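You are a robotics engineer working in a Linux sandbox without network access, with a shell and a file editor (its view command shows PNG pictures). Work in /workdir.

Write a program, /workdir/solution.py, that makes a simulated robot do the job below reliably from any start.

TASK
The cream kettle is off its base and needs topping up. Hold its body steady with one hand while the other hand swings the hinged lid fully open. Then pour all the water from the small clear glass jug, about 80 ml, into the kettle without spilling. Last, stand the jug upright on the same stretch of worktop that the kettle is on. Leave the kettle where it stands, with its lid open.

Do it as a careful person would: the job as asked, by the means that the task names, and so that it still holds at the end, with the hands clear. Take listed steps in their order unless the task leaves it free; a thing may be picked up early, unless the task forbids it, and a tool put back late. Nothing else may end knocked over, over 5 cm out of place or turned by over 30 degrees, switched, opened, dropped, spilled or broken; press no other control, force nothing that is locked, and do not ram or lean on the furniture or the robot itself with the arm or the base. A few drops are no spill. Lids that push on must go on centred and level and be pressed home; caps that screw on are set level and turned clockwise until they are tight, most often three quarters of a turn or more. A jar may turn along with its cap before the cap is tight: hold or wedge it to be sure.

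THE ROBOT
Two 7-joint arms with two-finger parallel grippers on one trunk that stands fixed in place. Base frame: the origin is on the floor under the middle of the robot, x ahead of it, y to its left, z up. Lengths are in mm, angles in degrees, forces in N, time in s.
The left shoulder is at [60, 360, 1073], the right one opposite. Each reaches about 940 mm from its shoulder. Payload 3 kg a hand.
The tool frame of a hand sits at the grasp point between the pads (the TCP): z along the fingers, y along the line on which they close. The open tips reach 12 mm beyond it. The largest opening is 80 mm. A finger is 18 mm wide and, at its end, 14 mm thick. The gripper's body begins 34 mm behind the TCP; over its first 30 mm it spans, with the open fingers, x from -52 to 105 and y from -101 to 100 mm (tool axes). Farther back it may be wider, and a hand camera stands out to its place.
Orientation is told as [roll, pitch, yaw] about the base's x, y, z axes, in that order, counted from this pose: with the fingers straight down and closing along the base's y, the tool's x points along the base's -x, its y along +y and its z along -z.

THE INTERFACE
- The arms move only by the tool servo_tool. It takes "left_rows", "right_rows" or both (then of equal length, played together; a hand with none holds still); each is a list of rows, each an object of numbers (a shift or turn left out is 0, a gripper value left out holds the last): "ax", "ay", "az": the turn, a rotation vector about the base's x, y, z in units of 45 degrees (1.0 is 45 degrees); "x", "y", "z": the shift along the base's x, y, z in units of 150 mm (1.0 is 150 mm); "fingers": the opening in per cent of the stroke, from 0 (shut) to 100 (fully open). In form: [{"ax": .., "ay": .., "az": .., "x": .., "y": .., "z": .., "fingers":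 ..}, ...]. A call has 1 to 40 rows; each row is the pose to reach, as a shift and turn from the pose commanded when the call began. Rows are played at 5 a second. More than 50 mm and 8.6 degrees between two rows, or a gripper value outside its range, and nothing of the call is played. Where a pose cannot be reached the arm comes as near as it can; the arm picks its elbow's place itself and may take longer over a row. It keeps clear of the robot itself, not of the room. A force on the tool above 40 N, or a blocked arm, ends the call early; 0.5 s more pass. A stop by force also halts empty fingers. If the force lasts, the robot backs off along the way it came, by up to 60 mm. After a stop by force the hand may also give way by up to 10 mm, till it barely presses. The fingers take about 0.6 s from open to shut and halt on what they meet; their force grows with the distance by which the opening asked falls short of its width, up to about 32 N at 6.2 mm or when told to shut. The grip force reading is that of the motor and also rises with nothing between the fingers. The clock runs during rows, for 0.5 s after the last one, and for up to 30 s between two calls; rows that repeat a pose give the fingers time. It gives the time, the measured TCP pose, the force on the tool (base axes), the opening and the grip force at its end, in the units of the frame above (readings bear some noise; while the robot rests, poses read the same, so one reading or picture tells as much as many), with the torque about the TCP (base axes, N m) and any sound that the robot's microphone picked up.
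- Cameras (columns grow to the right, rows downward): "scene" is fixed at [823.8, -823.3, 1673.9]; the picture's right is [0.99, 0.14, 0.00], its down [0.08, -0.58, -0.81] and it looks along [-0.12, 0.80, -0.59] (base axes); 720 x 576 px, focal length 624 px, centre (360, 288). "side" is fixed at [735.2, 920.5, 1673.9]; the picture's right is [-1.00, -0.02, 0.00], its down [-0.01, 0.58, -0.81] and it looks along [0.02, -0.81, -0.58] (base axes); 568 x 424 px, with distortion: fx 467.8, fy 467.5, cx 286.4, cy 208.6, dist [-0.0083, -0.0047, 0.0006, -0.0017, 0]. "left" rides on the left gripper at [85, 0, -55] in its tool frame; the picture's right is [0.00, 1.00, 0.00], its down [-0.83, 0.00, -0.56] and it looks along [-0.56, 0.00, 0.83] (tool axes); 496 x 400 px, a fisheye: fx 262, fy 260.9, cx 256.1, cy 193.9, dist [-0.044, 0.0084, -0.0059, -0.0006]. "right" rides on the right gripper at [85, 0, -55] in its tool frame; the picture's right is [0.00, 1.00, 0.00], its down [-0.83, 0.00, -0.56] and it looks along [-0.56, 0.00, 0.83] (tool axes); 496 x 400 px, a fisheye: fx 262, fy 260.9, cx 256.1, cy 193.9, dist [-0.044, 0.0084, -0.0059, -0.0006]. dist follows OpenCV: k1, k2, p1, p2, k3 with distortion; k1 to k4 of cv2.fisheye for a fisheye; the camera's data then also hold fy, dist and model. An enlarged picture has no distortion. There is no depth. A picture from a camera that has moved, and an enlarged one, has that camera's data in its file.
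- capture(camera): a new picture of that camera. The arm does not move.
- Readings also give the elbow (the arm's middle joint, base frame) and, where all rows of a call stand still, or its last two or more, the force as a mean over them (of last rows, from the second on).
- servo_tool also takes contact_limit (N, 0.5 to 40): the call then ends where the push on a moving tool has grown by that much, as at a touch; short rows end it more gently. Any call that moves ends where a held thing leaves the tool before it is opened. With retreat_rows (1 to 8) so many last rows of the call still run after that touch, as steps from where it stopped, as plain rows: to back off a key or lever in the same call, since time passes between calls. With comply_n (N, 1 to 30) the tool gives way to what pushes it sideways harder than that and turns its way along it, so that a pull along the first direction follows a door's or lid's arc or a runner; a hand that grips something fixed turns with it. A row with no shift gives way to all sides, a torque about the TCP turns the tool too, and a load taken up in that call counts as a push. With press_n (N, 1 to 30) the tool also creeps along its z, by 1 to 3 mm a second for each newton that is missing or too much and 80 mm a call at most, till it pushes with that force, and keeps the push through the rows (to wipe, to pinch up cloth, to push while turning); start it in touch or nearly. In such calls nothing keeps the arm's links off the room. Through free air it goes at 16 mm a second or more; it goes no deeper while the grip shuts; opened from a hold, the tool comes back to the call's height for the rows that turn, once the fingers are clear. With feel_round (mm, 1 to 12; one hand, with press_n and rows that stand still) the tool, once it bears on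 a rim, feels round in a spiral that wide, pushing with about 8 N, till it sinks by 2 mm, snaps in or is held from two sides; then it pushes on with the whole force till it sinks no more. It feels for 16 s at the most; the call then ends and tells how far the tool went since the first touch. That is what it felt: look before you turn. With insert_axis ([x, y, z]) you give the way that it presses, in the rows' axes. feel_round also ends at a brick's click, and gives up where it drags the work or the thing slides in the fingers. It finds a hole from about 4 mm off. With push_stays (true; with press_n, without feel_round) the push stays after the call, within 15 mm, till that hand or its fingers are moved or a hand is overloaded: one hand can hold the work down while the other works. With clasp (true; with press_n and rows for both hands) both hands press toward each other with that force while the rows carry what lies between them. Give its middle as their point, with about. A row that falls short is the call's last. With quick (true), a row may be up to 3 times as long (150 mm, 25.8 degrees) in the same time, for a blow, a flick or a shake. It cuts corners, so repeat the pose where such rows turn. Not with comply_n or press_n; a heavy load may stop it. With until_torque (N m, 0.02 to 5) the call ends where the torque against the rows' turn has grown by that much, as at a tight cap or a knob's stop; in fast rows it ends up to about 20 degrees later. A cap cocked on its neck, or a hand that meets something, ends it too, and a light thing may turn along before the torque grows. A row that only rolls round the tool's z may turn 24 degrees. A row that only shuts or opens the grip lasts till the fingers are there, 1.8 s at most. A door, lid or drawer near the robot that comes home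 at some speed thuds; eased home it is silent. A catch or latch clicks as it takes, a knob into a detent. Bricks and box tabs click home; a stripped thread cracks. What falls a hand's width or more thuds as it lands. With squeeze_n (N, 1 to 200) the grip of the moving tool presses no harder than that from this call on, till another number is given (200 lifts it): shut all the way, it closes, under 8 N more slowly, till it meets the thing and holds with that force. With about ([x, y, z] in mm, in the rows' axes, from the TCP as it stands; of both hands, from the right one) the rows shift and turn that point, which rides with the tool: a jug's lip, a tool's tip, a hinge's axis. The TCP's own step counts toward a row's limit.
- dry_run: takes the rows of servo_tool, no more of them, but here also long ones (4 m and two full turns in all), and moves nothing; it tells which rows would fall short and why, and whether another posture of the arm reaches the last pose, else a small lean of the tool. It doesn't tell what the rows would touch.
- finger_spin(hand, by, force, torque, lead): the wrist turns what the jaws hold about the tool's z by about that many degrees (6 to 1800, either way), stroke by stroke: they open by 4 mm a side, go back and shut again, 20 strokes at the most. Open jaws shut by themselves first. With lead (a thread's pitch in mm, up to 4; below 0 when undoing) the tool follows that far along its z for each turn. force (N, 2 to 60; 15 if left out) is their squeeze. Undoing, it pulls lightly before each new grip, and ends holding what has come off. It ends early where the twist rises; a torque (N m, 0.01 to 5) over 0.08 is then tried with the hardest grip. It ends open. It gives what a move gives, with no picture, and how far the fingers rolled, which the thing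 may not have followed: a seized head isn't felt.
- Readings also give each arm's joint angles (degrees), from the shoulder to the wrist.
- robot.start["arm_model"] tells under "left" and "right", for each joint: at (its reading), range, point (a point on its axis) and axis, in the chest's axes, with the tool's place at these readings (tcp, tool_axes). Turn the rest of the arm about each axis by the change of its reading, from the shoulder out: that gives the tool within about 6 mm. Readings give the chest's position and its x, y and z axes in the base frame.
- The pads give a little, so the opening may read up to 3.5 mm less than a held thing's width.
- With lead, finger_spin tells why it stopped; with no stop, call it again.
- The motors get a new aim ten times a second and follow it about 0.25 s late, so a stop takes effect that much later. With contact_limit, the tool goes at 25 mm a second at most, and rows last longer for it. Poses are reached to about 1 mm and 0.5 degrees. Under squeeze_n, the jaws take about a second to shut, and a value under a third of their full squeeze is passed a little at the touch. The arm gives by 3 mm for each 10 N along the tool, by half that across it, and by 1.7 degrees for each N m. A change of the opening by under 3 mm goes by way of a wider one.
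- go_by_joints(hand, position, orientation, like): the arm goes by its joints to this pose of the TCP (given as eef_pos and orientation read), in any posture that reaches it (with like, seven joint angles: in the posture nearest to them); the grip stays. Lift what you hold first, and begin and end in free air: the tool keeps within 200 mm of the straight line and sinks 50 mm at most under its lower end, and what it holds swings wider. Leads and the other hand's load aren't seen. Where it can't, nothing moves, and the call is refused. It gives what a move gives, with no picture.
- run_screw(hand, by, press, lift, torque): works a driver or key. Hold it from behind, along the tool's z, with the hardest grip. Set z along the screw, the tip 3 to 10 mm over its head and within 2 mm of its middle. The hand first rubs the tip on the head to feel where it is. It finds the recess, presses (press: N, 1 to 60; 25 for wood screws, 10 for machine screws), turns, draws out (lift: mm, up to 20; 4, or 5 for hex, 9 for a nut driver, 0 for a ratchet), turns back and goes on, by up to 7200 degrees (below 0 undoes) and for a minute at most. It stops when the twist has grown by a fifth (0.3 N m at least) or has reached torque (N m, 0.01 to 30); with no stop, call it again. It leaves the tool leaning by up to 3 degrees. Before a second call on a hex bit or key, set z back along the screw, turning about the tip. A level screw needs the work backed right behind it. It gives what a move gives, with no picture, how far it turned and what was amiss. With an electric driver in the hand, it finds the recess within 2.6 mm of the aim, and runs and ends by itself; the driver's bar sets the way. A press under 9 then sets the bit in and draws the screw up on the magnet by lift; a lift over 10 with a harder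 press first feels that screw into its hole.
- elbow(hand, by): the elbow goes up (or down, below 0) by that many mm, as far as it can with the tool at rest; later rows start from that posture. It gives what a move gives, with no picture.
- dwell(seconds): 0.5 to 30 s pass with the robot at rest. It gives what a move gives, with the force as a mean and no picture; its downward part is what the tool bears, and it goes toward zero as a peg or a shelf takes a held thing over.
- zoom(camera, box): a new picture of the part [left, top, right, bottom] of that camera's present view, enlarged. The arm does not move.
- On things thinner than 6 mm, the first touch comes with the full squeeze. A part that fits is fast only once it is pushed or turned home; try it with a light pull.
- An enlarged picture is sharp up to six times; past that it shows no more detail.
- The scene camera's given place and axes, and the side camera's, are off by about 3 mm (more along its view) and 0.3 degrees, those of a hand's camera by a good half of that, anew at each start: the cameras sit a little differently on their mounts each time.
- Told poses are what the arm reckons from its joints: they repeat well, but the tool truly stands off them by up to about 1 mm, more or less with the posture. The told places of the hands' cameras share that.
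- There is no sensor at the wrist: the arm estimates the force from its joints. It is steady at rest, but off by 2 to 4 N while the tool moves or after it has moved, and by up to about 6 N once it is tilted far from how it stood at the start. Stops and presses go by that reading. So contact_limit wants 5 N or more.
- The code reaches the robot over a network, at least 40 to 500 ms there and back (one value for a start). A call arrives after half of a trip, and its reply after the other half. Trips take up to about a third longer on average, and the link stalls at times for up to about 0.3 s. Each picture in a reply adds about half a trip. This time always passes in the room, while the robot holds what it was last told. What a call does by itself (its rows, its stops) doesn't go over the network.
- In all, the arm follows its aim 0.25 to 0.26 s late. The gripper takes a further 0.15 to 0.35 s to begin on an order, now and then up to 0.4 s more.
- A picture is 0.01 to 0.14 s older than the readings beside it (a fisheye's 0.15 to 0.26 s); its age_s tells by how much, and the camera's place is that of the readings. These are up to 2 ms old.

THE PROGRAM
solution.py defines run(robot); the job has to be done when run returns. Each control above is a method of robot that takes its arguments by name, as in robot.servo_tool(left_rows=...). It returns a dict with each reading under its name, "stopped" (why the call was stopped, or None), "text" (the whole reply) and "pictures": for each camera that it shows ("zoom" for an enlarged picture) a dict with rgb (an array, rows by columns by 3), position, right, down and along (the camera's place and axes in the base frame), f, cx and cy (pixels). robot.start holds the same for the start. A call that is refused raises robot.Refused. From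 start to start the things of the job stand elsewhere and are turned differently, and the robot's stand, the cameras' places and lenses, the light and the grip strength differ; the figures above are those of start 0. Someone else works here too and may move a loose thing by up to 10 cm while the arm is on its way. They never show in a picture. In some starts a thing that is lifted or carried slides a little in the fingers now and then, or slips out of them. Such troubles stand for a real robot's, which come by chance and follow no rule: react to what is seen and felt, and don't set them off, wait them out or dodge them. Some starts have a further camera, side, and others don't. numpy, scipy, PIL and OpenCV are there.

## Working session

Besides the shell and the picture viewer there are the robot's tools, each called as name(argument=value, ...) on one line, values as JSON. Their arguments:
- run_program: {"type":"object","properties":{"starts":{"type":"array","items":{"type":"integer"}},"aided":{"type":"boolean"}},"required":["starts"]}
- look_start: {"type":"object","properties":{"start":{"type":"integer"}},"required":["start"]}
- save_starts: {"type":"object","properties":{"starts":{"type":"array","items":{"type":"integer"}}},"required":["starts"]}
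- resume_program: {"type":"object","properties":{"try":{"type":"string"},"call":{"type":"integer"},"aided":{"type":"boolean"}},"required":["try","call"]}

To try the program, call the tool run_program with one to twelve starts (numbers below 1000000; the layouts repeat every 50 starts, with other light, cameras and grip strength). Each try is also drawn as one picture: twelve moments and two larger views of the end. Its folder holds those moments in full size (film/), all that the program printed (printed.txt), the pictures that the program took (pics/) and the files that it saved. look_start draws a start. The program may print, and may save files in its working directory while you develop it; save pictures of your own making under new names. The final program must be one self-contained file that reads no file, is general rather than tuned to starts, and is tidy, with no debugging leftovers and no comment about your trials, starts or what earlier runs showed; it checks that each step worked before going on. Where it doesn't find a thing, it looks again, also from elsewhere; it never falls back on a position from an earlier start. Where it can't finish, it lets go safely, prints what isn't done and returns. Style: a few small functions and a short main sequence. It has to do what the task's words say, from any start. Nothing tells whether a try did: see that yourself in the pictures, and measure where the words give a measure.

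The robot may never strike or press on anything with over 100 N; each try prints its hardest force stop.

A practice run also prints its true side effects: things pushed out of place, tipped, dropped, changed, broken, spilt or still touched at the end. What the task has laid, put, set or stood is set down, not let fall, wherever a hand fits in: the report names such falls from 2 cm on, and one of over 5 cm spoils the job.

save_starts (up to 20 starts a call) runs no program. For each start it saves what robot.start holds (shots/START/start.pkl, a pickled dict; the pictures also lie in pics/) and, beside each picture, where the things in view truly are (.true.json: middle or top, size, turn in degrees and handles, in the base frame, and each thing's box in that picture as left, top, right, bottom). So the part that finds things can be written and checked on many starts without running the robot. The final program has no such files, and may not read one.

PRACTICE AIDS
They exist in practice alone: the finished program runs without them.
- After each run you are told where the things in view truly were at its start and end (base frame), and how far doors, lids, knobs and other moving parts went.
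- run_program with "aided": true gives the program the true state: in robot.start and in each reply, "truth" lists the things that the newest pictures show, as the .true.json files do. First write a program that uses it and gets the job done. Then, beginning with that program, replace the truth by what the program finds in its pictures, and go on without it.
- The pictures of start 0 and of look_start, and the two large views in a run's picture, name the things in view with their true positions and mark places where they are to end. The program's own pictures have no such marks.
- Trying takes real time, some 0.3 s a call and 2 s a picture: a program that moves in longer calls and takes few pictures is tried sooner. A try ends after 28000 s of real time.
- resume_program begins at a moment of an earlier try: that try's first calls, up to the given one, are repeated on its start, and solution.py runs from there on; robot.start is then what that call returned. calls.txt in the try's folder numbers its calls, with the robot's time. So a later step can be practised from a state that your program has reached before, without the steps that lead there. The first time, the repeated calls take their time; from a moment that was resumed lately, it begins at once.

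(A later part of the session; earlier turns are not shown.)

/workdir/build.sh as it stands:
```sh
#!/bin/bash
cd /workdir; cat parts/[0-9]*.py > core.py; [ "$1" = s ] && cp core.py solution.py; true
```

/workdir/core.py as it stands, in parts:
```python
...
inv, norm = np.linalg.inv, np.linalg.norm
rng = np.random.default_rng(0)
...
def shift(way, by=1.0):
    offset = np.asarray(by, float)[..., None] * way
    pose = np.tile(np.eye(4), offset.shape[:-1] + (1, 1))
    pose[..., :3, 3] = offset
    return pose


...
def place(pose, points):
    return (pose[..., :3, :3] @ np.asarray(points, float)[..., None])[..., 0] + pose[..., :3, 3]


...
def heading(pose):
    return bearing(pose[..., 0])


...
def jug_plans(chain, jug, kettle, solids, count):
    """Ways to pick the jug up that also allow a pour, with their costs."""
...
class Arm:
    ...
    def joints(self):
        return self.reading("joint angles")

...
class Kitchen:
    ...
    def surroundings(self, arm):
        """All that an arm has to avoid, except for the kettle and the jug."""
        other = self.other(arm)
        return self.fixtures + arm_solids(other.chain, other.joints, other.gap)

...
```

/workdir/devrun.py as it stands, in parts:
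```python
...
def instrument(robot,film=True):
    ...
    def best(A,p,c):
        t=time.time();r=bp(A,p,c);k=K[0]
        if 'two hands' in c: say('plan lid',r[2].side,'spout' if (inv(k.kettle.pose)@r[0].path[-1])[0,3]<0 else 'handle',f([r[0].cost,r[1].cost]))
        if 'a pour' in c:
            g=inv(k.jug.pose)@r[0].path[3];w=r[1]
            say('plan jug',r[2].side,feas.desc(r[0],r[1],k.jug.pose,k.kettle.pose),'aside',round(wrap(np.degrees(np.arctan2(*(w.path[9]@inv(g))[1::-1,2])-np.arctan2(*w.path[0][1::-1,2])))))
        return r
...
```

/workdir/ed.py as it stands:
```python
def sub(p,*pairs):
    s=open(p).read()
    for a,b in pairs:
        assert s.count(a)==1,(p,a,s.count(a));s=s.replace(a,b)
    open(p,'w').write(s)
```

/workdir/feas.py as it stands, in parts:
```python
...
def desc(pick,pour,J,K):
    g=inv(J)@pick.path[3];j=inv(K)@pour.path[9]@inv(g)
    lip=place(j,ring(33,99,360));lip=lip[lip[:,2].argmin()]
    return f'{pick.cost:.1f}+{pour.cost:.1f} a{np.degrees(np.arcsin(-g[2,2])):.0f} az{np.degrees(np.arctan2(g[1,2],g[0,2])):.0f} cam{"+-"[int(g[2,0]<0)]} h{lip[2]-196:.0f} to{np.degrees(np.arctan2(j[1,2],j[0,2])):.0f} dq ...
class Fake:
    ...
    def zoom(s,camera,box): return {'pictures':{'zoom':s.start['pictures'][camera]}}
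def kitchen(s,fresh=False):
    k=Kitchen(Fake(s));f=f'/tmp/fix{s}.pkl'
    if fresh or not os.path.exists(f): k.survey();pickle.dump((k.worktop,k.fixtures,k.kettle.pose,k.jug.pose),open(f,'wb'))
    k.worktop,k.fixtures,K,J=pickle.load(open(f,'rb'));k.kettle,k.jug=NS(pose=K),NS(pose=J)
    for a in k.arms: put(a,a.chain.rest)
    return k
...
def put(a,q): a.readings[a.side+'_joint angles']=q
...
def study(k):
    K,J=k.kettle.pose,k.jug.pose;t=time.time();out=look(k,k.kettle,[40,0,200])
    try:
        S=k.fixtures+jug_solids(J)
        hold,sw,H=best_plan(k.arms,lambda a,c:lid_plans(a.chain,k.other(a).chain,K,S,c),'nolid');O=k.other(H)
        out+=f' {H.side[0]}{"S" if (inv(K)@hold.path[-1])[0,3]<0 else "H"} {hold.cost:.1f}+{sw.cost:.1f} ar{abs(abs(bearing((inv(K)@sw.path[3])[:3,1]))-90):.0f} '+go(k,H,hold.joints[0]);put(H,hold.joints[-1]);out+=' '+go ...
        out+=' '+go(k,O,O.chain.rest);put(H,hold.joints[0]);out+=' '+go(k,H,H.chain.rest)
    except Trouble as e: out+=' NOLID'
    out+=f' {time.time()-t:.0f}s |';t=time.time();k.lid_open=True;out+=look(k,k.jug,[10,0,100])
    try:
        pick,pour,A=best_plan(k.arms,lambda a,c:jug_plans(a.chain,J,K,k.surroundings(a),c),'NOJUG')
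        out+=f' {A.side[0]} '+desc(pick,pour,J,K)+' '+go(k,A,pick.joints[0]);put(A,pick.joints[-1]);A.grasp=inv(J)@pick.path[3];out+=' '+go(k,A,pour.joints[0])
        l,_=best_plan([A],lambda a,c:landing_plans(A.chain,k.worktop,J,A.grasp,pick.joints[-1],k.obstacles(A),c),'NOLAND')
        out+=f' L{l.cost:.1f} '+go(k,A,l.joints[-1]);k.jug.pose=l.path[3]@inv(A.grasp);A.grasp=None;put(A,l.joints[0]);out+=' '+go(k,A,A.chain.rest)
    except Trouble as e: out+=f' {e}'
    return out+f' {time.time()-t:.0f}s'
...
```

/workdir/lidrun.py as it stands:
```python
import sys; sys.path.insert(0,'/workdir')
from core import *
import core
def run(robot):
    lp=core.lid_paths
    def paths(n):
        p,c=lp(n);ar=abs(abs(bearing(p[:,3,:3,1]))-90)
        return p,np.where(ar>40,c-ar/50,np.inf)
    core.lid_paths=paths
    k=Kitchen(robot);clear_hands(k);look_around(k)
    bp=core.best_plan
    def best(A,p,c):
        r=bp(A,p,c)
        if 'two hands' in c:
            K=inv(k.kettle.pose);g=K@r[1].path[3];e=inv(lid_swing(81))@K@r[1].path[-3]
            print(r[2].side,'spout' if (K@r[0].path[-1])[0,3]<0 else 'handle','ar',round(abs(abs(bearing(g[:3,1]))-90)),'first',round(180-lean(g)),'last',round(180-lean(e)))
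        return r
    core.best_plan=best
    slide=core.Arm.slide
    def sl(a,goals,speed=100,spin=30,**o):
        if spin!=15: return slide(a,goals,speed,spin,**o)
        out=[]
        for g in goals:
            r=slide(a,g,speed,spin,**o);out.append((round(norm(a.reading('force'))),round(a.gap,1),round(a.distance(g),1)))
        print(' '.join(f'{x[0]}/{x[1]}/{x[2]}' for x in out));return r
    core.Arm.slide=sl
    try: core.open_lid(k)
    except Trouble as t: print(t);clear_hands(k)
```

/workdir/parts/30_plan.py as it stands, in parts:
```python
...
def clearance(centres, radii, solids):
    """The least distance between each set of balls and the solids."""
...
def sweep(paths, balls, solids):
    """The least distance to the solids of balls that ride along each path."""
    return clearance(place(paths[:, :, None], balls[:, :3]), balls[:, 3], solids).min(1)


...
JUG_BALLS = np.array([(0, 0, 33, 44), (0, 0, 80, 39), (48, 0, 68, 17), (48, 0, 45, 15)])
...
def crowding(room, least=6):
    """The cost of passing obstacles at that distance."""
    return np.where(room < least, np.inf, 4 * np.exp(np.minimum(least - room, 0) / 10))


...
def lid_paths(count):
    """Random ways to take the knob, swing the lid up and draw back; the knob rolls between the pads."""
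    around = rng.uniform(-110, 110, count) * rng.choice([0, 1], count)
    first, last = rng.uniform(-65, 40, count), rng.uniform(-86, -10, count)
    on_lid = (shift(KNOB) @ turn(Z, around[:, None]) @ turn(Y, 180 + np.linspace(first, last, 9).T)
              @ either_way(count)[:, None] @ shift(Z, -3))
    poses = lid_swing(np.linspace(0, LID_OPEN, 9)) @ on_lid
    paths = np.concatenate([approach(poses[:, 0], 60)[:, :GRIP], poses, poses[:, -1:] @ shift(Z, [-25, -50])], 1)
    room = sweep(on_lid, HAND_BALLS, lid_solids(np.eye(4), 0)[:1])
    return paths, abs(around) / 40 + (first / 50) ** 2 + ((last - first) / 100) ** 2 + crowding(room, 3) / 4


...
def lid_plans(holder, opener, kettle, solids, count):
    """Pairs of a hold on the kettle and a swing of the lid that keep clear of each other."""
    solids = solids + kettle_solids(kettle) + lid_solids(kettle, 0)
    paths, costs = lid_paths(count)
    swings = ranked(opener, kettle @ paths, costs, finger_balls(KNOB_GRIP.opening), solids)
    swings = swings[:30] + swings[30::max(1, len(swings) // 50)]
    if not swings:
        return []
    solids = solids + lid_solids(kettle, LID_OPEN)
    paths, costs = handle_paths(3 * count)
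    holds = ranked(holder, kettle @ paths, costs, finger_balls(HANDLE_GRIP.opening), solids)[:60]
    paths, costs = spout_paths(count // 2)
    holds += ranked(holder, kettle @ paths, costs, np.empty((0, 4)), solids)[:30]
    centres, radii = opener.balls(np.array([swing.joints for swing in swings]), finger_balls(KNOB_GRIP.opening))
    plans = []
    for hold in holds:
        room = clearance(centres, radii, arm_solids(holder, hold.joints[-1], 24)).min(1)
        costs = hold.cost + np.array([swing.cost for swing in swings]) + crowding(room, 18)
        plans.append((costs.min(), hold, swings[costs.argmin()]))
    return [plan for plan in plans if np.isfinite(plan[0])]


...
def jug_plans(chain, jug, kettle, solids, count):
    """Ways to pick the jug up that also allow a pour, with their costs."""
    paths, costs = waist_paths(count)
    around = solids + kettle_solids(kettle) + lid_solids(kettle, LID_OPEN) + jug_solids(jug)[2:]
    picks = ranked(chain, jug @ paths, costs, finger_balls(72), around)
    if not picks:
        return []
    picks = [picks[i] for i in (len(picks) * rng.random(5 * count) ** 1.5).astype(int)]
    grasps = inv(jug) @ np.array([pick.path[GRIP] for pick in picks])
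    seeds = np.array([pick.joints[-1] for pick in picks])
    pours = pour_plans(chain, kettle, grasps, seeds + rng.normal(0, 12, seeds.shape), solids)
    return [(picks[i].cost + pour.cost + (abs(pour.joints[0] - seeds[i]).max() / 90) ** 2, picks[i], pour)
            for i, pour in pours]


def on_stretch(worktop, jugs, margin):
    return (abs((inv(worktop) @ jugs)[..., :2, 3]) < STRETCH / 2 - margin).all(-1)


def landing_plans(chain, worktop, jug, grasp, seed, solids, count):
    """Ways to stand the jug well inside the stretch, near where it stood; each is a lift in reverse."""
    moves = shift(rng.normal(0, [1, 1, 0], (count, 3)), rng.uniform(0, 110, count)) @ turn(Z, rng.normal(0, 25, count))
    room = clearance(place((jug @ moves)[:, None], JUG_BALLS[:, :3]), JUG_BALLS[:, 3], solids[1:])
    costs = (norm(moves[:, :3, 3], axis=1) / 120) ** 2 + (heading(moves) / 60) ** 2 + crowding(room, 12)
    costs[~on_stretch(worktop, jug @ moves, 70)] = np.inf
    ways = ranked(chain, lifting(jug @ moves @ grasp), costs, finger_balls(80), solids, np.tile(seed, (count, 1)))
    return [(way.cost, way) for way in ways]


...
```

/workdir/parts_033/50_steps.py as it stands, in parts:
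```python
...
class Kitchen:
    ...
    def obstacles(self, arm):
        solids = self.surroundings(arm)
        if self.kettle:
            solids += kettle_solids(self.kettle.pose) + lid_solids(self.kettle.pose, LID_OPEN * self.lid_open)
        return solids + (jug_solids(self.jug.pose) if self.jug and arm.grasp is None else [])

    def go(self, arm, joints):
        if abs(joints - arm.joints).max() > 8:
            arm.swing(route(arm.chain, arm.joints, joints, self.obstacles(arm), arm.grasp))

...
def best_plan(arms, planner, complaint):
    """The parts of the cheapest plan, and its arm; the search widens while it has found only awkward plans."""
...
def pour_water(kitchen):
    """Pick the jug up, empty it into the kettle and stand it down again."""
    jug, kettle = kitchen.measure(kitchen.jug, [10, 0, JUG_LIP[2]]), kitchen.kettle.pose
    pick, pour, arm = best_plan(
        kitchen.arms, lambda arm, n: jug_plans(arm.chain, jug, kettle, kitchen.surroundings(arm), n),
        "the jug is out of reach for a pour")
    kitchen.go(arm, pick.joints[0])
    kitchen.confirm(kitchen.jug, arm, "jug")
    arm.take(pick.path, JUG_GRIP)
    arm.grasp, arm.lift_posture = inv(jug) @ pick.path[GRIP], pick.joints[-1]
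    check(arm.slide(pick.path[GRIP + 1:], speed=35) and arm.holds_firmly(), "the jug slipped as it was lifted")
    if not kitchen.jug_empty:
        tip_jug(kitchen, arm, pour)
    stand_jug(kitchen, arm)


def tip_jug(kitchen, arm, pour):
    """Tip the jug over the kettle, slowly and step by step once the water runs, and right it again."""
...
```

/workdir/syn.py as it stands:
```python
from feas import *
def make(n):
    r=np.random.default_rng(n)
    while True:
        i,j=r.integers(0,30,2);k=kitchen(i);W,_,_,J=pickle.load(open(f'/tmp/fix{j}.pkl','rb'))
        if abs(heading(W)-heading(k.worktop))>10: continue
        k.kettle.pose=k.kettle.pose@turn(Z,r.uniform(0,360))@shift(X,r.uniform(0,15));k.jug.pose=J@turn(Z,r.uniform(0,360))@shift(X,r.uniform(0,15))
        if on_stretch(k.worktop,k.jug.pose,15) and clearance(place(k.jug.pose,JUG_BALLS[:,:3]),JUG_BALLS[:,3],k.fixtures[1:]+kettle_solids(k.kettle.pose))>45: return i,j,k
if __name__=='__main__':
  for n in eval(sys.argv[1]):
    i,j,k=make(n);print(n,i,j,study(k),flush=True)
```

```bash
cd /workdir && python - <<'E'
from ed import sub
sub('parts/30_plan.py',('+ crowding(room, 18)','+ 3 * crowding(room, 8)'),('abs(around) / 40 +','abs(around) / 30 +'))
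E
./build.sh; export OMP_NUM_THREADS=1
(python syn.py '(2,26,36,42)' > /tmp/a.txt &  python syn.py '(82,5,43,97)' > /tmp/b.txt; wait; cat /tmp/a.txt /tmp/b.txt)
python - <<'E'
s=open('/workdir/lidrun.py').read()
s=s.replace("    core.lid_paths=paths\n","""    core.lid_paths=paths
    hp=core.handle_paths
    def nohandle(n):
        p,c=hp(30);return p,c+np.inf
    core.handle_paths=nohandle
    cr=core.crowding
    core.crowding=lambda room,least=6: np.where((room>8)&(room<12),0,np.inf) if least==8 else cr(room,least)
""")
open('/workdir/solution.py','w').write(s)
E
```

```text
2 25 7  Vr 2 dq126 - - rS 3.5+8.8 ar82 - - - - 10s | Vl 1 dq66 - - r 2.0+5.0 a53 az168 cam- h69 to-75 dq69 4:1.0 4:1.0 L0.7 4:1.0 4:1.0 17s
26 25 14  Vr 3 dq110 - - rS 3.3+8.8 ar85 - - 4:1.0 - 12s | Vl 2 dq91 - - r 1.4+6.2 a25 az27 cam+ h111 to-82 dq35 - - L0.9 - - 9s
36 13 15  Vr 2 dq116 - - rS 3.3+9.9 ar79 - - - - 13s | Vl 1 dq52 - - l 1.3+5.4 a8 az-23 cam+ h98 to44 dq51 - 4:1.1 L1.1 4:1.1 - 13s
42 15 11  Vr 4 dq105 - - rS 3.9+5.6 ar36 - - - - 9s | Vl 2 dq120 - - r 2.2+5.8 a54 az-146 cam- h101 to-71 dq54 4:1.0 4:1.0 L1.0 4:1.0 4:1.0 22s
82 25 28  Vr 1 dq112 - - rS 3.2+9.3 ar80 - - 4:1.0 - 9s | Vl 6 dq94 - - r 1.2+6.1 a25 az21 cam+ h101 to-78 dq34 4:1.0 4:1.0 L1.0 4:1.0 4:1.0 21s
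5 22 7  Vl 2 dq121 - - rS 3.7+5.2 ar41 - - 4:1.0 - 13s | Vl 0 dq51 - - r 1.9+5.6 a54 az-164 cam- h81 to-79 dq42 4:1.0 4:1.0 L0.7 4:1.0 4:1.0 21s
43 25 22  Vr 2 dq136 - - rS 3.6+8.2 ar85 - - 4:1.0 - 12s | Vl 4 dq121 - - l 2.6+7.4 a42 az-49 cam- h123 to56 dq35 - 4:1.2 L0.9 4:1.2 - 8s
97 4 20  Vl 1 dq87 - - rS 3.4+5.9 ar44 - 4:1.0 4:1.0 - 15s | Vl 5 dq103 - - l 1.5+6.3 a10 az20 cam+ h121 to38 dq44 - 4:1.1 L1.2 4:1.3 - 10s
```

run_program(starts=[352,359,379,373], aided=true)

```text
start 352: the program ran to its end; ended at 84 s after 40 calls; force stops 0; side effects: none; picture: runs/035_start352/film.png
truly, at the start (base frame, mm): kettle middle [606.0, 12.0, 1008.0], turned 35.0 degrees; kettle lid middle [582.0, -4.0, 1109.0], turned to -0.0 degrees (shut 0.0, open 82.0); glass jug middle [632.0, 352.0, 960.0], turned 3.0 degrees; right sink unit worktop top [788.0, 27.0, 910.0], turned -90.0 degrees
truly, at the end (base frame, mm): kettle middle [606.0, 11.0, 1008.0], turned 35.0 degrees; kettle lid middle [623.0, 24.0, 1166.0], turned to 81.9 degrees (shut 0.0, open 82.0); glass jug middle [632.0, 352.0, 960.0], turned 3.0 degrees; right sink unit worktop top [788.0, 27.0, 910.0], turned -90.0 degrees
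truly, parts that move: kettle lid turns from 0 (shut) to 82 (open) degrees: -0 at the start, -0 to 81.9 on the way, 81.9 at the end; kettle switch turns from 0 (shut) to 14 (open) degrees: -0 at the start, -0 to -0 on the way, 0 at the end; sink unit cupboard drawer slides from 0 (shut) to 475 (open) mm: 0 at the start, 0 to 0 on the way, 0 at the end
right spout ar 45 first 11 last 44
4/23.2/0.7 5/23.2/0.6 5/23.2/0.6 5/23.2/0.3 7/23.2/0.6 3/23.2/0.5 2/23.2/0.6 3/23.2/0.8

start 359: the program ran to its end; ended at 91 s after 40 calls; force stops 0; side effects: none; picture: runs/035_start359/film.png
truly, at the start (base frame, mm): kettle middle [612.0, -122.0, 1008.0], turned 31.0 degrees; kettle lid middle [588.0, -136.0, 1109.0], turned to -0.0 degrees (shut 0.0, open 82.0); glass jug middle [559.0, 423.0, 960.0], turned -97.0 degrees; right sink unit worktop top [788.0, 78.0, 910.0], turned -90.0 degrees
truly, at the end (base frame, mm): kettle middle [612.0, -121.0, 1008.0], turned 31.0 degrees; kettle lid middle [630.0, -109.0, 1166.0], turned to 82.0 degrees (shut 0.0, open 82.0); glass jug middle [559.0, 423.0, 960.0], turned -97.0 degrees; right sink unit worktop top [788.0, 78.0, 910.0], turned -90.0 degrees
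truly, parts that move: kettle lid turns from 0 (shut) to 82 (open) degrees: -0 at the start, -0 to 82 on the way, 82 at the end; kettle switch turns from 0 (shut) to 14 (open) degrees: -0 at the start, -0 to -0 on the way, 0 at the end; sink unit cupboard drawer slides from 0 (shut) to 475 (open) mm: 0 at the start, 0 to 0 on the way, 0 at the end
right spout ar 82 first 53 last 31
4/23.2/0.1 2/23.2/0.5 3/23.2/0.7 2/23.2/0.3 2/23.2/0.4 5/23.2/1.0 5/23.2/0.5 6/23.2/0.7

start 379: the program ran to its end; ended at 87 s after 40 calls; force stops 0; side effects: none; picture: runs/035_start379/film.png
truly, at the start (base frame, mm): kettle middle [670.0, -193.0, 1008.0], turned 4.0 degrees; kettle lid middle [642.0, -194.0, 1109.0], turned to -0.0 degrees (shut 0.0, open 82.0); glass jug middle [819.0, 33.0, 960.0], turned 10.0 degrees; right sink unit worktop top [838.0, -22.0, 910.0], turned -90.0 degrees
truly, at the end (base frame, mm): kettle middle [670.0, -192.0, 1008.0], turned 5.0 degrees; kettle lid middle [692.0, -189.0, 1166.0], turned to 81.9 degrees (shut 0.0, open 82.0); glass jug middle [819.0, 33.0, 960.0], turned 10.0 degrees; right sink unit worktop top [838.0, -22.0, 910.0], turned -90.0 degrees
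truly, parts that move: kettle lid turns from 0 (shut) to 82 (open) degrees: -0 at the start, -0 to 82 on the way, 81.9 at the end; kettle switch turns from 0 (shut) to 14 (open) degrees: -0 at the start, -0 to -0 on the way, 0 at the end; sink unit cupboard drawer slides from 0 (shut) to 475 (open) mm: 0 at the start, 0 to 0 on the way, 0 at the end
left spout ar 42 first 18 last 77
4/23.2/0.3 3/23.2/0.5 2/23.2/0.7 4/23.2/0.6 4/23.2/0.9 7/23.2/1.0 10/23.2/1.4 13/23.2/1.2

start 373: the program ran to its end; ended at 86 s after 39 calls; force stops 0; side effects: none; picture: runs/035_start373/film.png
truly, at the start (base frame, mm): kettle middle [598.0, -177.0, 1008.0], turned -9.0 degrees; kettle lid middle [570.0, -172.0, 1109.0], turned to -0.0 degrees (shut 0.0, open 82.0); glass jug middle [737.0, 46.0, 960.0], turned 79.0 degrees; right sink unit worktop top [788.0, 27.0, 910.0], turned -90.0 degrees
truly, at the end (base frame, mm): kettle middle [599.0, -175.0, 1008.0], turned -8.0 degrees; kettle lid middle [620.0, -178.0, 1166.0], turned to 81.9 degrees (shut 0.0, open 82.0); glass jug middle [737.0, 46.0, 960.0], turned 79.0 degrees; right sink unit worktop top [788.0, 27.0, 910.0], turned -90.0 degrees
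truly, parts that move: kettle lid turns from 0 (shut) to 82 (open) degrees: -0 at the start, -0 to 81.9 on the way, 81.9 at the end; kettle switch turns from 0 (shut) to 14 (open) degrees: -0 at the start, -0 to -0 on the way, 0 at the end; sink unit cupboard drawer slides from 0 (shut) to 475 (open) mm: 0 at the start, 0 to 0 on the way, 0 at the end
left spout ar 59 first 13 last 44
3/23.5/0.2 2/23.5/0.5 6/23.2/0.4 4/23.2/0.4 6/23.2/0.8 5/23.5/0.5 6/23.5/0.7 8/23.5/1.2
```

```bash
cd /workdir && ./build.sh s
```

```text
(no output)
```

```bash
cd /workdir && export OMP_NUM_THREADS=1; cat > nj.py <<'E'
from syn import *
for n in eval(sys.argv[1]):
    i,j,k=make(n);K,J=k.kettle.pose,k.jug.pose;k.lid_open=True;c=[]
    for r,count in enumerate((250,700,1500,1500,1500)):
        c+=[p[0] for a in k.arms for p in jug_plans(a.chain,J,K,k.surroundings(a),count)]
        if c and min(c)<16: break
    if r>1: print(n,K[:2,3].round(),round(heading(K)),J[:2,3].round(),round(heading(J)),len(c),round(min(c+[99]),1),flush=True)
E
(timeout 570 python nj.py 'range(0,160)' > /tmp/a.txt &  timeout 570 python nj.py 'range(160,320)' > /tmp/b.txt; wait; cat /tmp/a.txt /tmp/b.txt)
```

```text
21 [ 624. -128.] 83 [706.  70.] 41 0 99
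62 [681. -58.] 112 [551. 283.] -157 2 15.8
79 [612. -92.] 110 [665. 139.] -20 18 12.7
110 [ 688. -181.] 130 [672. 393.] -2 0 99
162 [634. -60.] 131 [617. 349.] -63 6 8.9
163 [ 582. -140.] 163 [653. 375.] -171 5 12.0
190 [ 591. -128.] 60 [662. 369.] -118 2 14.8
195 [ 686. -181.] 136 [614. 118.] -172 8 13.8
200 [ 636. -222.] 55 [761. 367.] -66 0 99
217 [613. -15.] 129 [609. 204.] 59 18 14.6
220 [ 618. -234.] -157 [833. 195.] -134 2 13.4
232 [711. -43.] 124 [774. 419.] 156 2 15.5
244 [ 628. -224.] 128 [828. 195.] -160 0 99
252 [708. -36.] 114 [803. 194.] -167 2 13.8
266 [588. -63.] 113 [624. 171.] 70 17 14.9
269 [638. -27.] 77 [557. 430.] -139 186 10.2
290 [ 567. -173.] 37 [673. 371.] -41 3 14.2
300 [ 566. -165.] 120 [538.  55.] 84 9 15.7
```

```bash
cd /workdir && python - <<'E'
from ed import sub
sub('parts/30_plan.py',
('''    """Ways to pick the jug up that also allow a pour, with their costs."""''','''    """Costs and ways to pick the jug up and to pour; as a last resort, a way to pick it up with no pour."""'''),
('''    picks = [picks[i] for i in (len(picks)''','''    resort = 20 + picks[0].cost, picks[0], None
    picks = [picks[i] for i in (len(picks)'''),
('''            for i, pour in pours]
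''','''            for i, pour in pours] + [resort]
'''),
('''def landing_plans(''','''def handy_place(worktop, jug, solids):
    """A roomy place for the jug that both arms reach well."""
    jugs = shift(rng.normal(0, [300, 300, 0], (1000, 3))) @ jug
    costs = np.hypot(jugs[:, 0, 3], abs(jugs[:, 1, 3]) + 360) - 3 * sweep(jugs[:, None], JUG_BALLS, solids).clip(0, 90)
    return jugs[np.where(on_stretch(worktop, jugs, 80), costs, np.inf).argmin()]


def landing_plans('''),
('''near where it stood; each''','''near that place; each'''),
('''    room = clearance(place((jug @ moves)[:, None], JUG_BALLS[:, :3]), JUG_BALLS[:, 3], solids[1:])
''','''    room = sweep(jug @ moves[:, None], JUG_BALLS, solids[1:])
'''))
sub('parts/50_steps.py',
('''    """Pick the jug up, empty it into the kettle and stand it down again."""''','''    """Pick the jug up, empty it into the kettle and stand it down; if no hold allows a pour, only move it nearer."""'''),
('"the jug is out of reach for a pour"','"the jug is out of reach"'),
('''    if not kitchen.jug_empty:
        tip_jug(''','''    if pour is None:
        kitchen.jug.pose = handy_place(kitchen.worktop, jug, kitchen.obstacles(arm)[1:])
    elif not kitchen.jug_empty:
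        tip_jug('''))
E
./build.sh; sed -i "s/if 'a pour' in c:/if 'jug is out' in c and r[1]:/" devrun.py
export OMP_NUM_THREADS=1; cat > nj2.py <<'E'
from syn import *
for n in eval(sys.argv[1]):
    i,j,k=make(n);K=k.kettle.pose;k.lid_open=True;out=f'{n} {K[:2,3].round()} {round(heading(K))}'
    for r in range(4):
        J=k.jug.pose;out+=f' | {J[:2,3].round()} {round(heading(J))}'
        try:
            pick,pour,A=best_plan(k.arms,lambda a,c:jug_plans(a.chain,J,K,k.surroundings(a),c)[-1:] if r==0 else jug_plans(a.chain,J,K,k.surroundings(a),c),'NOJUG')
            if pour: out+=f' {A.side[0]} '+desc(pick,pour,J,K);break
            out+=f' {A.side[0]} '+go(k,A,pick.joints[0]);put(A,pick.joints[-1]);A.grasp=inv(J)@pick.path[3]
            H=handy_place(k.worktop,J,k.obstacles(A)[1:])
            l,_=best_plan([A],lambda a,c:landing_plans(A.chain,k.worktop,H,A.grasp,pick.joints[-1],k.obstacles(A),c),'NOLAND')
            out+=f' L{l.cost:.1f} '+go(k,A,l.joints[-1]);k.jug.pose=l.path[3]@inv(A.grasp);A.grasp=None;put(A,l.joints[0]);out+=' '+go(k,A,A.chain.rest)
        except Trouble as e: out+=str(e);break
    print(out,flush=True)
E
(timeout 570 python nj2.py '(21,110,62,162,163,190,195,79)' > /tmp/a.txt &  timeout 570 python nj2.py '(200,244,220,232,252,290,300,217)' > /tmp/b.txt; wait; cat /tmp/a.txt /tmp/b.txt)
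```

```text
21 [ 624. -128.] 83 | [706.  70.] 41 l - L0.3 - - | [586. 134.] 41 r 2.4+7.0 a52 az-20 cam- h124 to-92 dq76
110 [ 688. -181.] 130 | [672. 393.] -2 l - L0.7 - - | [590.  50.] -25 l 1.9+10.3 a14 az-28 cam+ h124 to102 dq86
62 [681. -58.] 112 | [551. 283.] -157 l - L0.4 - - | [567. 195.] -143 r 4.6+10.5 a42 az-152 cam- h120 to31 dq76
162 [634. -60.] 131 | [617. 349.] -63 l - L0.4 - - | [577. 220.] -71 l 2.3+10.4 a7 az-46 cam+ h99 to96 dq36
163 [ 582. -140.] 163 | [653. 375.] -171 l - L0.2 - - | [566. 135.] -169 r 1.9+6.5 a47 az-48 cam- h117 to-70 dq26
190 [ 591. -128.] 60 | [662. 369.] -118 l - L0.2 - - | [564. 151.] -121 r 1.7+5.5 a52 az-165 cam- h113 to-79 dq51
195 [ 686. -181.] 136 | [614. 118.] -172 l - L0.4 - - | [594.  66.] -166 l 1.9+9.6 a5 az38 cam+ h118 to93 dq58
79 [612. -92.] 110 | [665. 139.] -20 l - L0.4 - - | [626. 153.] -26 r 2.1+7.7 a7 az15 cam+ h116 to-71 dq65
200 [ 636. -222.] 55 | [761. 367.] -66 l - L0.5 - - | [639.  41.] -68 r 0.9+7.1 a31 az16 cam+ h99 to-96 dq68
244 [ 628. -224.] 128 | [828. 195.] -160 l - L0.5 - - | [630.  60.] -172 r 3.5+8.9 a46 az155 cam- h122 to-73 dq104
220 [ 618. -234.] -157 | [833. 195.] -134 l - L0.7 - - | [646.  29.] -151 r 3.6+6.1 a34 az129 cam+ h108 to82 dq63
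232 [711. -43.] 124 | [774. 419.] 156 l - L0.4 - - | [627. 195.] 150 r 5.7+8.9 a34 az-145 cam- h125 to17 dq150
252 [708. -36.] 114 | [803. 194.] -167 l - L0.4 - - | [622. 245.] -173 r 5.8+11.6 a33 az-138 cam- h100 to36 dq77
290 [ 567. -173.] 37 | [673. 371.] -41 l - L0.6 - - | [573.  27.] -50 r 1.0+4.9 a24 az-7 cam+ h47 to-63 dq95
300 [ 566. -165.] 120 | [538.  55.] 84 l - L0.3 - - | [576. 103.] 85 r 2.4+9.1 a44 az-38 cam- h115 to-91 dq97
217 [613. -15.] 129 | [609. 204.] 59 l - L0.2 - - | [568. 236.] 59 l 3.5+7.2 a23 az-34 cam+ h114 to-89 dq54
```

```bash
cd /workdir && cat > solution.py <<'E'
import sys; sys.path.insert(0,'/workdir')
import core
def run(robot):
    jp,hp=core.jug_plans,core.handy_place;done=[]
    core.jug_plans=lambda *a: jp(*a) if done else [(1,*p[1:]) for p in jp(*a)[-1:]]
    def handy(*a):
        r=hp(*a);done.append(1);print('moved to',r[:2,3].round());return r
    core.handy_place=handy
    core.run(robot)
E
```

```text
(no output)
```

run_program(starts=[407,424,415,419], aided=true)

```text
start 407: the program ran to its end; ended at 309 s after 120 calls; force stops 0; side effects: none; picture: runs/036_start407/film.png
truly, at the start (base frame, mm): kettle middle [688.0, -158.0, 1008.0], turned 106.0 degrees; kettle lid middle [695.0, -185.0, 1109.0], turned to -0.0 degrees (shut 0.0, open 82.0); glass jug middle [622.0, 287.0, 960.0], turned -121.0 degrees; right sink unit worktop top [788.0, 78.0, 910.0], turned -90.0 degrees
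truly, at the end (base frame, mm): kettle middle [687.0, -158.0, 1008.0], turned 105.0 degrees; kettle lid middle [680.0, -137.0, 1166.0], turned to 81.9 degrees (shut 0.0, open 82.0); glass jug middle [560.0, 16.0, 960.0], turned -113.0 degrees; right sink unit worktop top [788.0, 78.0, 910.0], turned -90.0 degrees
truly, parts that move: kettle lid turns from 0 (shut) to 82 (open) degrees: -0 at the start, -0 to 82 on the way, 81.9 at the end; kettle switch turns from 0 (shut) to 14 (open) degrees: -0 at the start, -0 to -0 on the way, 0 at the end; sink unit cupboard drawer slides from 0 (shut) to 475 (open) mm: 0 at the start, 0 to 0 on the way, 0 at the end
moved to [572.  45.]
Done.

start 424: the program ran to its end; ended at 356 s after 145 calls; force stops 0; side effects: none; picture: runs/036_start424/film.png
truly, at the start (base frame, mm): kettle middle [604.0, 18.0, 1008.0], turned 58.0 degrees; kettle lid middle [588.0, -6.0, 1109.0], turned to -0.0 degrees (shut 0.0, open 82.0); glass jug middle [799.0, 170.0, 960.0], turned 177.0 degrees; right sink unit worktop top [788.0, -22.0, 910.0], turned -90.0 degrees
truly, at the end (base frame, mm): kettle middle [604.0, 18.0, 1008.0], turned 58.0 degrees; kettle lid middle [615.0, 37.0, 1166.0], turned to 81.8 degrees (shut 0.0, open 82.0); glass jug middle [557.0, 247.0, 960.0], turned -180.0 degrees; right sink unit worktop top [788.0, -22.0, 910.0], turned -90.0 degrees
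truly, parts that move: kettle lid turns from 0 (shut) to 82 (open) degrees: -0 at the start, -0 to 81.9 on the way, 81.8 at the end; kettle switch turns from 0 (shut) to 14 (open) degrees: -0 at the start, -0 to -0 on the way, 0 at the end; sink unit cupboard drawer slides from 0 (shut) to 475 (open) mm: 0 at the start, 0 to 0 on the way, 0 at the end; tap spout turns from 0 (shut) to 60 (open) degrees: 0 at the start, 0 to 0 on the way, 0 at the end; tap lever turns from 0 (shut) to 40 (open) degrees: 0 at the start, 0 to 0 on the way, 0 at the end
Setback: the jug slipped as it was lifted.
Setback: the left arm was stopped on its way.
moved to [573. 230.]
Done.

start 415: the program ran to its end; ended at 288 s after 115 calls; force stops 0; side effects: none; picture: runs/036_start415/film.png
truly, at the start (base frame, mm): kettle middle [661.0, -42.0, 1008.0], turned 47.0 degrees; kettle lid middle [642.0, -62.0, 1109.0], turned to -0.0 degrees (shut 0.0, open 82.0); glass jug middle [678.0, 382.0, 960.0], turned 7.0 degrees; right sink unit worktop top [788.0, 27.0, 910.0], turned -90.0 degrees
truly, at the end (base frame, mm): kettle middle [662.0, -42.0, 1008.0], turned 48.0 degrees; kettle lid middle [676.0, -26.0, 1166.0], turned to 81.8 degrees (shut 0.0, open 82.0); glass jug middle [597.0, 163.0, 960.0], turned 2.0 degrees; right sink unit worktop top [788.0, 27.0, 910.0], turned -90.0 degrees
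truly, parts that move: kettle lid turns from 0 (shut) to 82 (open) degrees: -0 at the start, -0 to 81.9 on the way, 81.8 at the end; kettle switch turns from 0 (shut) to 14 (open) degrees: -0 at the start, -0 to -0 on the way, 0 at the end; sink unit cupboard drawer slides from 0 (shut) to 475 (open) mm: 0 at the start, 0 to 0 on the way, 0 at the end; tap lever turns from 0 (shut) to 40 (open) degrees: 0 at the start, 0 to 0 on the way, 0 at the end; tap spout turns from 0 (shut) to 60 (open) degrees: 0 at the start, 0 to 0 on the way, 0 at the end
moved to [596. 136.]
Done.

start 419: the program ran to its end; ended at 309 s after 124 calls; force stops 0; side effects: none; picture: runs/036_start419/film.png
truly, at the start (base frame, mm): kettle middle [544.0, 270.0, 1008.0], turned -101.0 degrees; kettle lid middle [549.0, 297.0, 1109.0], turned to -0.0 degrees (shut 0.0, open 82.0); glass jug middle [522.0, 630.0, 960.0], turned -47.0 degrees; right sink unit worktop top [573.0, 541.0, 910.0], turned -45.0 degrees; lid middle [641.0, 713.0, 1017.0], turned -45.0 degrees
truly, at the end (base frame, mm): kettle middle [543.0, 269.0, 1008.0], turned -101.0 degrees; kettle lid middle [540.0, 248.0, 1166.0], turned to 81.8 degrees (shut 0.0, open 82.0); glass jug middle [403.0, 522.0, 960.0], turned -83.0 degrees; right sink unit worktop top [573.0, 541.0, 910.0], turned -45.0 degrees
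truly, parts that move: kettle lid turns from 0 (shut) to 82 (open) degrees: -0 at the start, -0 to 81.9 on the way, 81.8 at the end; kettle switch turns from 0 (shut) to 14 (open) degrees: -0 at the start, -0 to -0 on the way, 0 at the end; sink unit cupboard drawer slides from 0 (shut) to 475 (open) mm: 0 at the start, 0 to 0 on the way, 0 at the end
moved to [358. 479.]
Setback: the jug slipped as it was lifted.
Done.
```

```bash
cd /workdir && ./build.sh s; awk 'length>120' solution.py; python -m pyflakes solution.py 2>&1 | head
```

```text
python3.13: No module named pyflakes
```

```bash
cd /workdir && sed -n 44,100p runs/036_start424/calls.txt | grep -v capture | cut -c1-250; ls runs/036_start424/film; ls runs/036_start424/pics | grep png | tr '\n' ' '
```

```text
44 124.7 s go_by_joints
45 126.6 s go_by_joints
50 131.4 s servo_tool
51 136.0 s servo_tool
52 137.6 s servo_tool
53 140.4 s servo_tool
54 141.7 s go_by_joints
55 143.5 s servo_tool
56 145.7 s servo_tool
57 147.7 s go_by_joints
58 150.3 s go_by_joints
63 166.5 s go_by_joints
64 169.1 s go_by_joints
65 170.3 s dwell
67 171.1 s zoom
68 173.9 s go_by_joints
69 176.4 s go_by_joints
70 179.4 s go_by_joints
71 181.5 s go_by_joints
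76 185.9 s servo_tool
77 190.6 s servo_tool
78 192.4 s servo_tool
79 195.3 s servo_tool
80 197.3 s go_by_joints
81 199.0 s go_by_joints
82 200.9 s servo_tool
83 204.1 s servo_tool
84 206.7 s servo_tool
85 208.9 s servo_tool
86 211.0 s go_by_joints
87 213.1 s go_by_joints
92 230.7 s go_by_joints
93 232.0 s dwell
95 232.7 s zoom
96 235.7 s go_by_joints
97 248.9 s go_by_joints
98 250.5 s go_by_joints
99 252.1 s go_by_joints
100 254.2 s go_by_joints
00_0s.png
01_36s.png
02_57s.png
03_79s.png
04_95s.png
05_127s.png
06_151s.png
07_182s.png
08_213s.png
09_254s.png
10_312s.png
11_356s.png
000_left.png 000_right.png 000_scene.png 000_side.png 004_scene.png 005_right.png 006_left.png 007_side.png 011_left.png 017_scene.png 018_right.png 019_left.png 020_side.png 043_scene.png 044_right.png 045_left.png 046_side.png 051_left.png 052_zoom.png 059_scene.png 060_right.png 061_left.png 062_side.png 074_scene.png 075_right.png 076_left.png 077_side.png 082_left.png 083_zoom.png 089_scene.png 090_right.png 091_left.png 092_side.png 107_scene.png 108_right.png 109_left.png 110_side.png 114_left.png 115_zoom.png 122_scene.png 123_right.png 124_left.png 125_side.png 135_scene.png 136_right.png 137_left.png 138_side.png 163_scene.png 164_right.png 165_left.png 166_side.png 167_zoom.png 168_zoom.png 169_zoom.png 170_zoom.png 
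```

View /workdir/runs/036_start424/film.png

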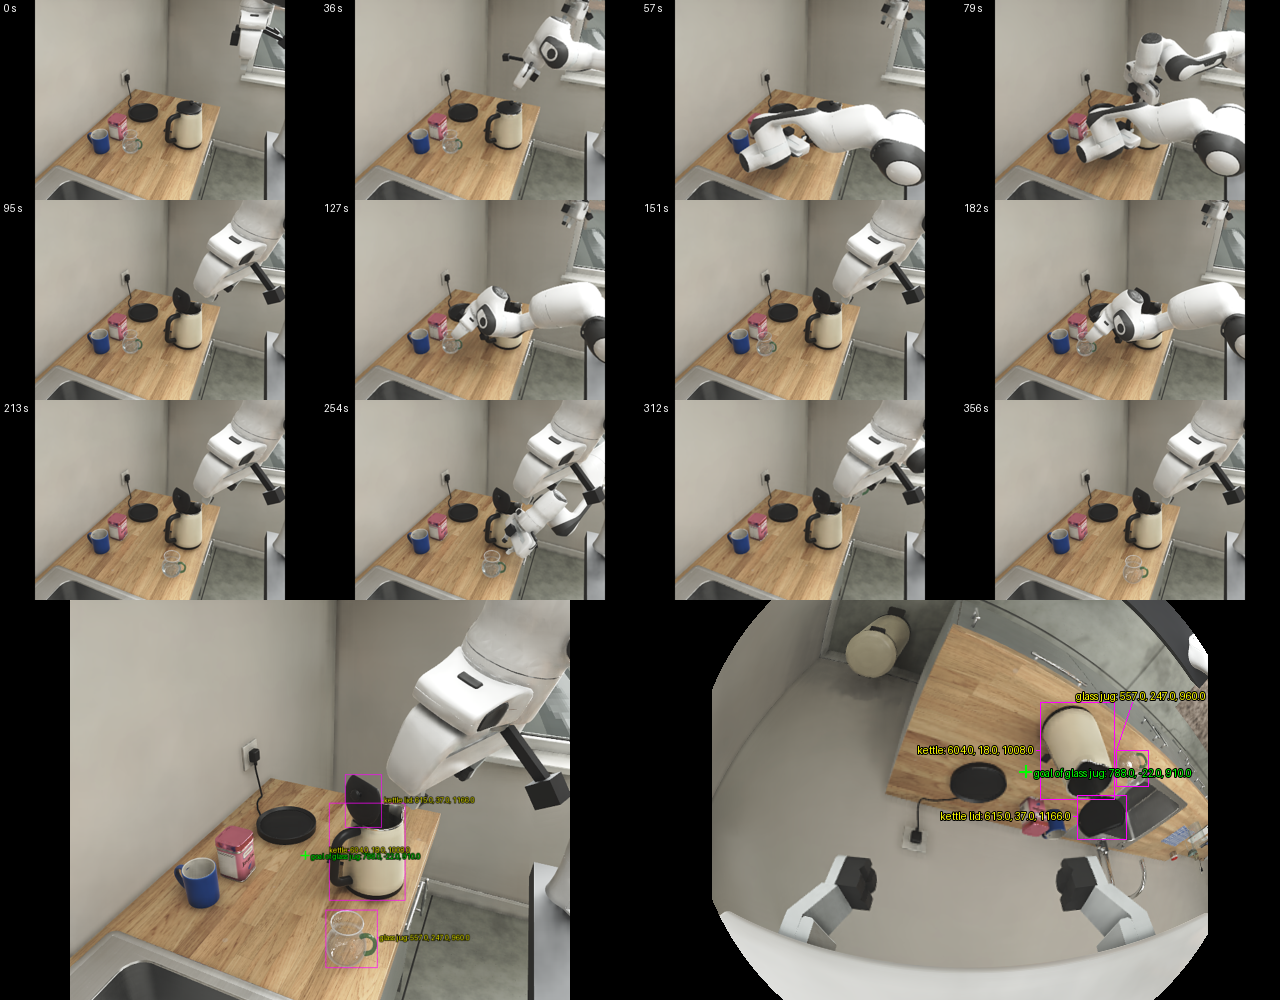

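```bash
cd /workdir && cat > solution.py <<'E'
import cv2
def run(robot):
    s=robot.start
    print(s['stopped'],s['left_finger_gap'],s['left_eef_pos'],s['left_force'],[l for l in s['text'].split('\n') if 'ound' in l or 'heard' in l])
    r=robot.zoom(camera='scene',box=[200,300,380,480])
    print(r['t'],r.get('left_finger_gap'),[(t.get('middle') or t.get('centre'),t.get('tilt')) for t in r['truth'] if t['name']=='glass jug'])
    cv2.imwrite('z.png',r['pictures']['zoom']['rgb'][...,::-1])
E
```

```text
(no output)
```

resume_program(try="036_start424", call=53, aided=true)

```text
start 424: the program crashed; ended at 141 s after 1 calls; force stops 0; side effects: none; picture: runs/037_start424/film.png
truly, at the start (base frame, mm): kettle middle [604.0, 18.0, 1008.0], turned 58.0 degrees; kettle lid middle [588.0, -6.0, 1109.0], turned to -0.0 degrees (shut 0.0, open 82.0); glass jug middle [799.0, 170.0, 960.0], turned 177.0 degrees; right sink unit worktop top [788.0, -22.0, 910.0], turned -90.0 degrees
truly, at the end (base frame, mm): kettle middle [604.0, 18.0, 1008.0], turned 58.0 degrees; kettle lid middle [615.0, 37.0, 1166.0], turned to 81.9 degrees (shut 0.0, open 82.0); glass jug middle [815.0, 194.0, 960.0], turned 175.0 degrees; right sink unit worktop top [788.0, -22.0, 910.0], turned -90.0 degrees; lid middle [924.0, 100.0, 1017.0], turned -90.0 degrees; tea tin middle [924.0, 100.0, 966.0], turned -90.0 degrees; mug middle [964.0, 220.0, 957.0], turned 0.0 degrees; kettle switch middle [699.0, -13.0, 932.0], turned to 0.0 degrees (shut 0.0, open 14.0); kettle base middle [898.0, -132.0, 921.0], turned -90.0 degrees; sink unit cupboard drawer middle [725.0, -79.0, 778.0], slid to 0.0 (shut 0.0, open 475.0)
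truly, parts that move: kettle lid turns from 0 (shut) to 82 (open) degrees: -0 at the start, -0 to 81.9 on the way, 81.9 at the end; kettle switch turns from 0 (shut) to 14 (open) degrees: -0 at the start, -0 to -0 on the way, 0 at the end; sink unit cupboard drawer slides from 0 (shut) to 475 (open) mm: 0 at the start, 0 to 0 on the way, 0 at the end; tap spout turns from 0 (shut) to 60 (open) degrees: 0 at the start, 0 to 0 on the way, 0 at the end
None 66.4 [811.3, 169.2, 1061.6] [2.3, -1.9, -4.6] []
Traceback (most recent call last):
  File "solution.py", line 6, in run
    print(r['t'],r.get('left_finger_gap'),[(t.get('middle') or t.get('centre'),t.get('tilt')) for t in r['truth'] if t['name']=='glass jug'])
          ~^^^^^
KeyError: 't'
```

resume_program(try="036_start424", call=54, aided=true)

```text
start 424: the program crashed; ended at 142 s after 1 calls; force stops 0; side effects: none; picture: runs/038_start424/film.png
truly, at the start (base frame, mm): kettle middle [604.0, 18.0, 1008.0], turned 58.0 degrees; kettle lid middle [588.0, -6.0, 1109.0], turned to -0.0 degrees (shut 0.0, open 82.0); glass jug middle [799.0, 170.0, 960.0], turned 177.0 degrees; right sink unit worktop top [788.0, -22.0, 910.0], turned -90.0 degrees
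truly, at the end (base frame, mm): kettle middle [604.0, 18.0, 1008.0], turned 58.0 degrees; kettle lid middle [615.0, 37.0, 1166.0], turned to 81.9 degrees (shut 0.0, open 82.0); glass jug middle [815.0, 194.0, 960.0], turned 175.0 degrees; right sink unit worktop top [788.0, -22.0, 910.0], turned -90.0 degrees; lid middle [924.0, 100.0, 1017.0], turned -90.0 degrees; tea tin middle [924.0, 100.0, 966.0], turned -90.0 degrees; mug middle [964.0, 220.0, 957.0], turned 0.0 degrees; kettle switch middle [699.0, -13.0, 932.0], turned to 0.0 degrees (shut 0.0, open 14.0); kettle base middle [898.0, -132.0, 921.0], turned -90.0 degrees; sink unit cupboard drawer middle [725.0, -79.0, 778.0], slid to 0.0 (shut 0.0, open 475.0)
truly, parts that move: kettle lid turns from 0 (shut) to 82 (open) degrees: -0 at the start, -0 to 81.9 on the way, 81.9 at the end; kettle switch turns from 0 (shut) to 14 (open) degrees: 0 at the start, 0 to 0 on the way, 0 at the end; sink unit cupboard drawer slides from 0 (shut) to 475 (open) mm: 0 at the start, 0 to 0 on the way, 0 at the end
stopped (left hand): the held thing left the tool; the commanded pose is now the measured one 54.0 [811.2, 168.9, 1061.9] [3.2, -1.3, -2.0] []
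Traceback (most recent call last):
  File "solution.py", line 6, in run
    print(r['t'],r.get('left_finger_gap'),[(t.get('middle') or t.get('centre'),t.get('tilt')) for t in r['truth'] if t['name']=='glass jug'])
          ~^^^^^
KeyError: 't'
```

```bash
cd /workdir && ./build.sh s; ls runs | tail -3
```

```text
036_start424
037_start424
038_start424
```

```bash
cd /workdir && ./build.sh s && cp solution.py good_039.py && wc -l solution.py && grep -n "open(\|import\|print(" solution.py
```

```text
989 solution.py
7:from collections import namedtuple
9:import cv2
10:import numpy as np
11:from scipy.spatial.transform import Rotation
968:            print(f"Setback: {trouble}.")
988:            print(f"Setback: {trouble}.")
989:    print(f"Not done: {', '.join(kitchen.undone())}." if kitchen.undone() else "Done.")
```

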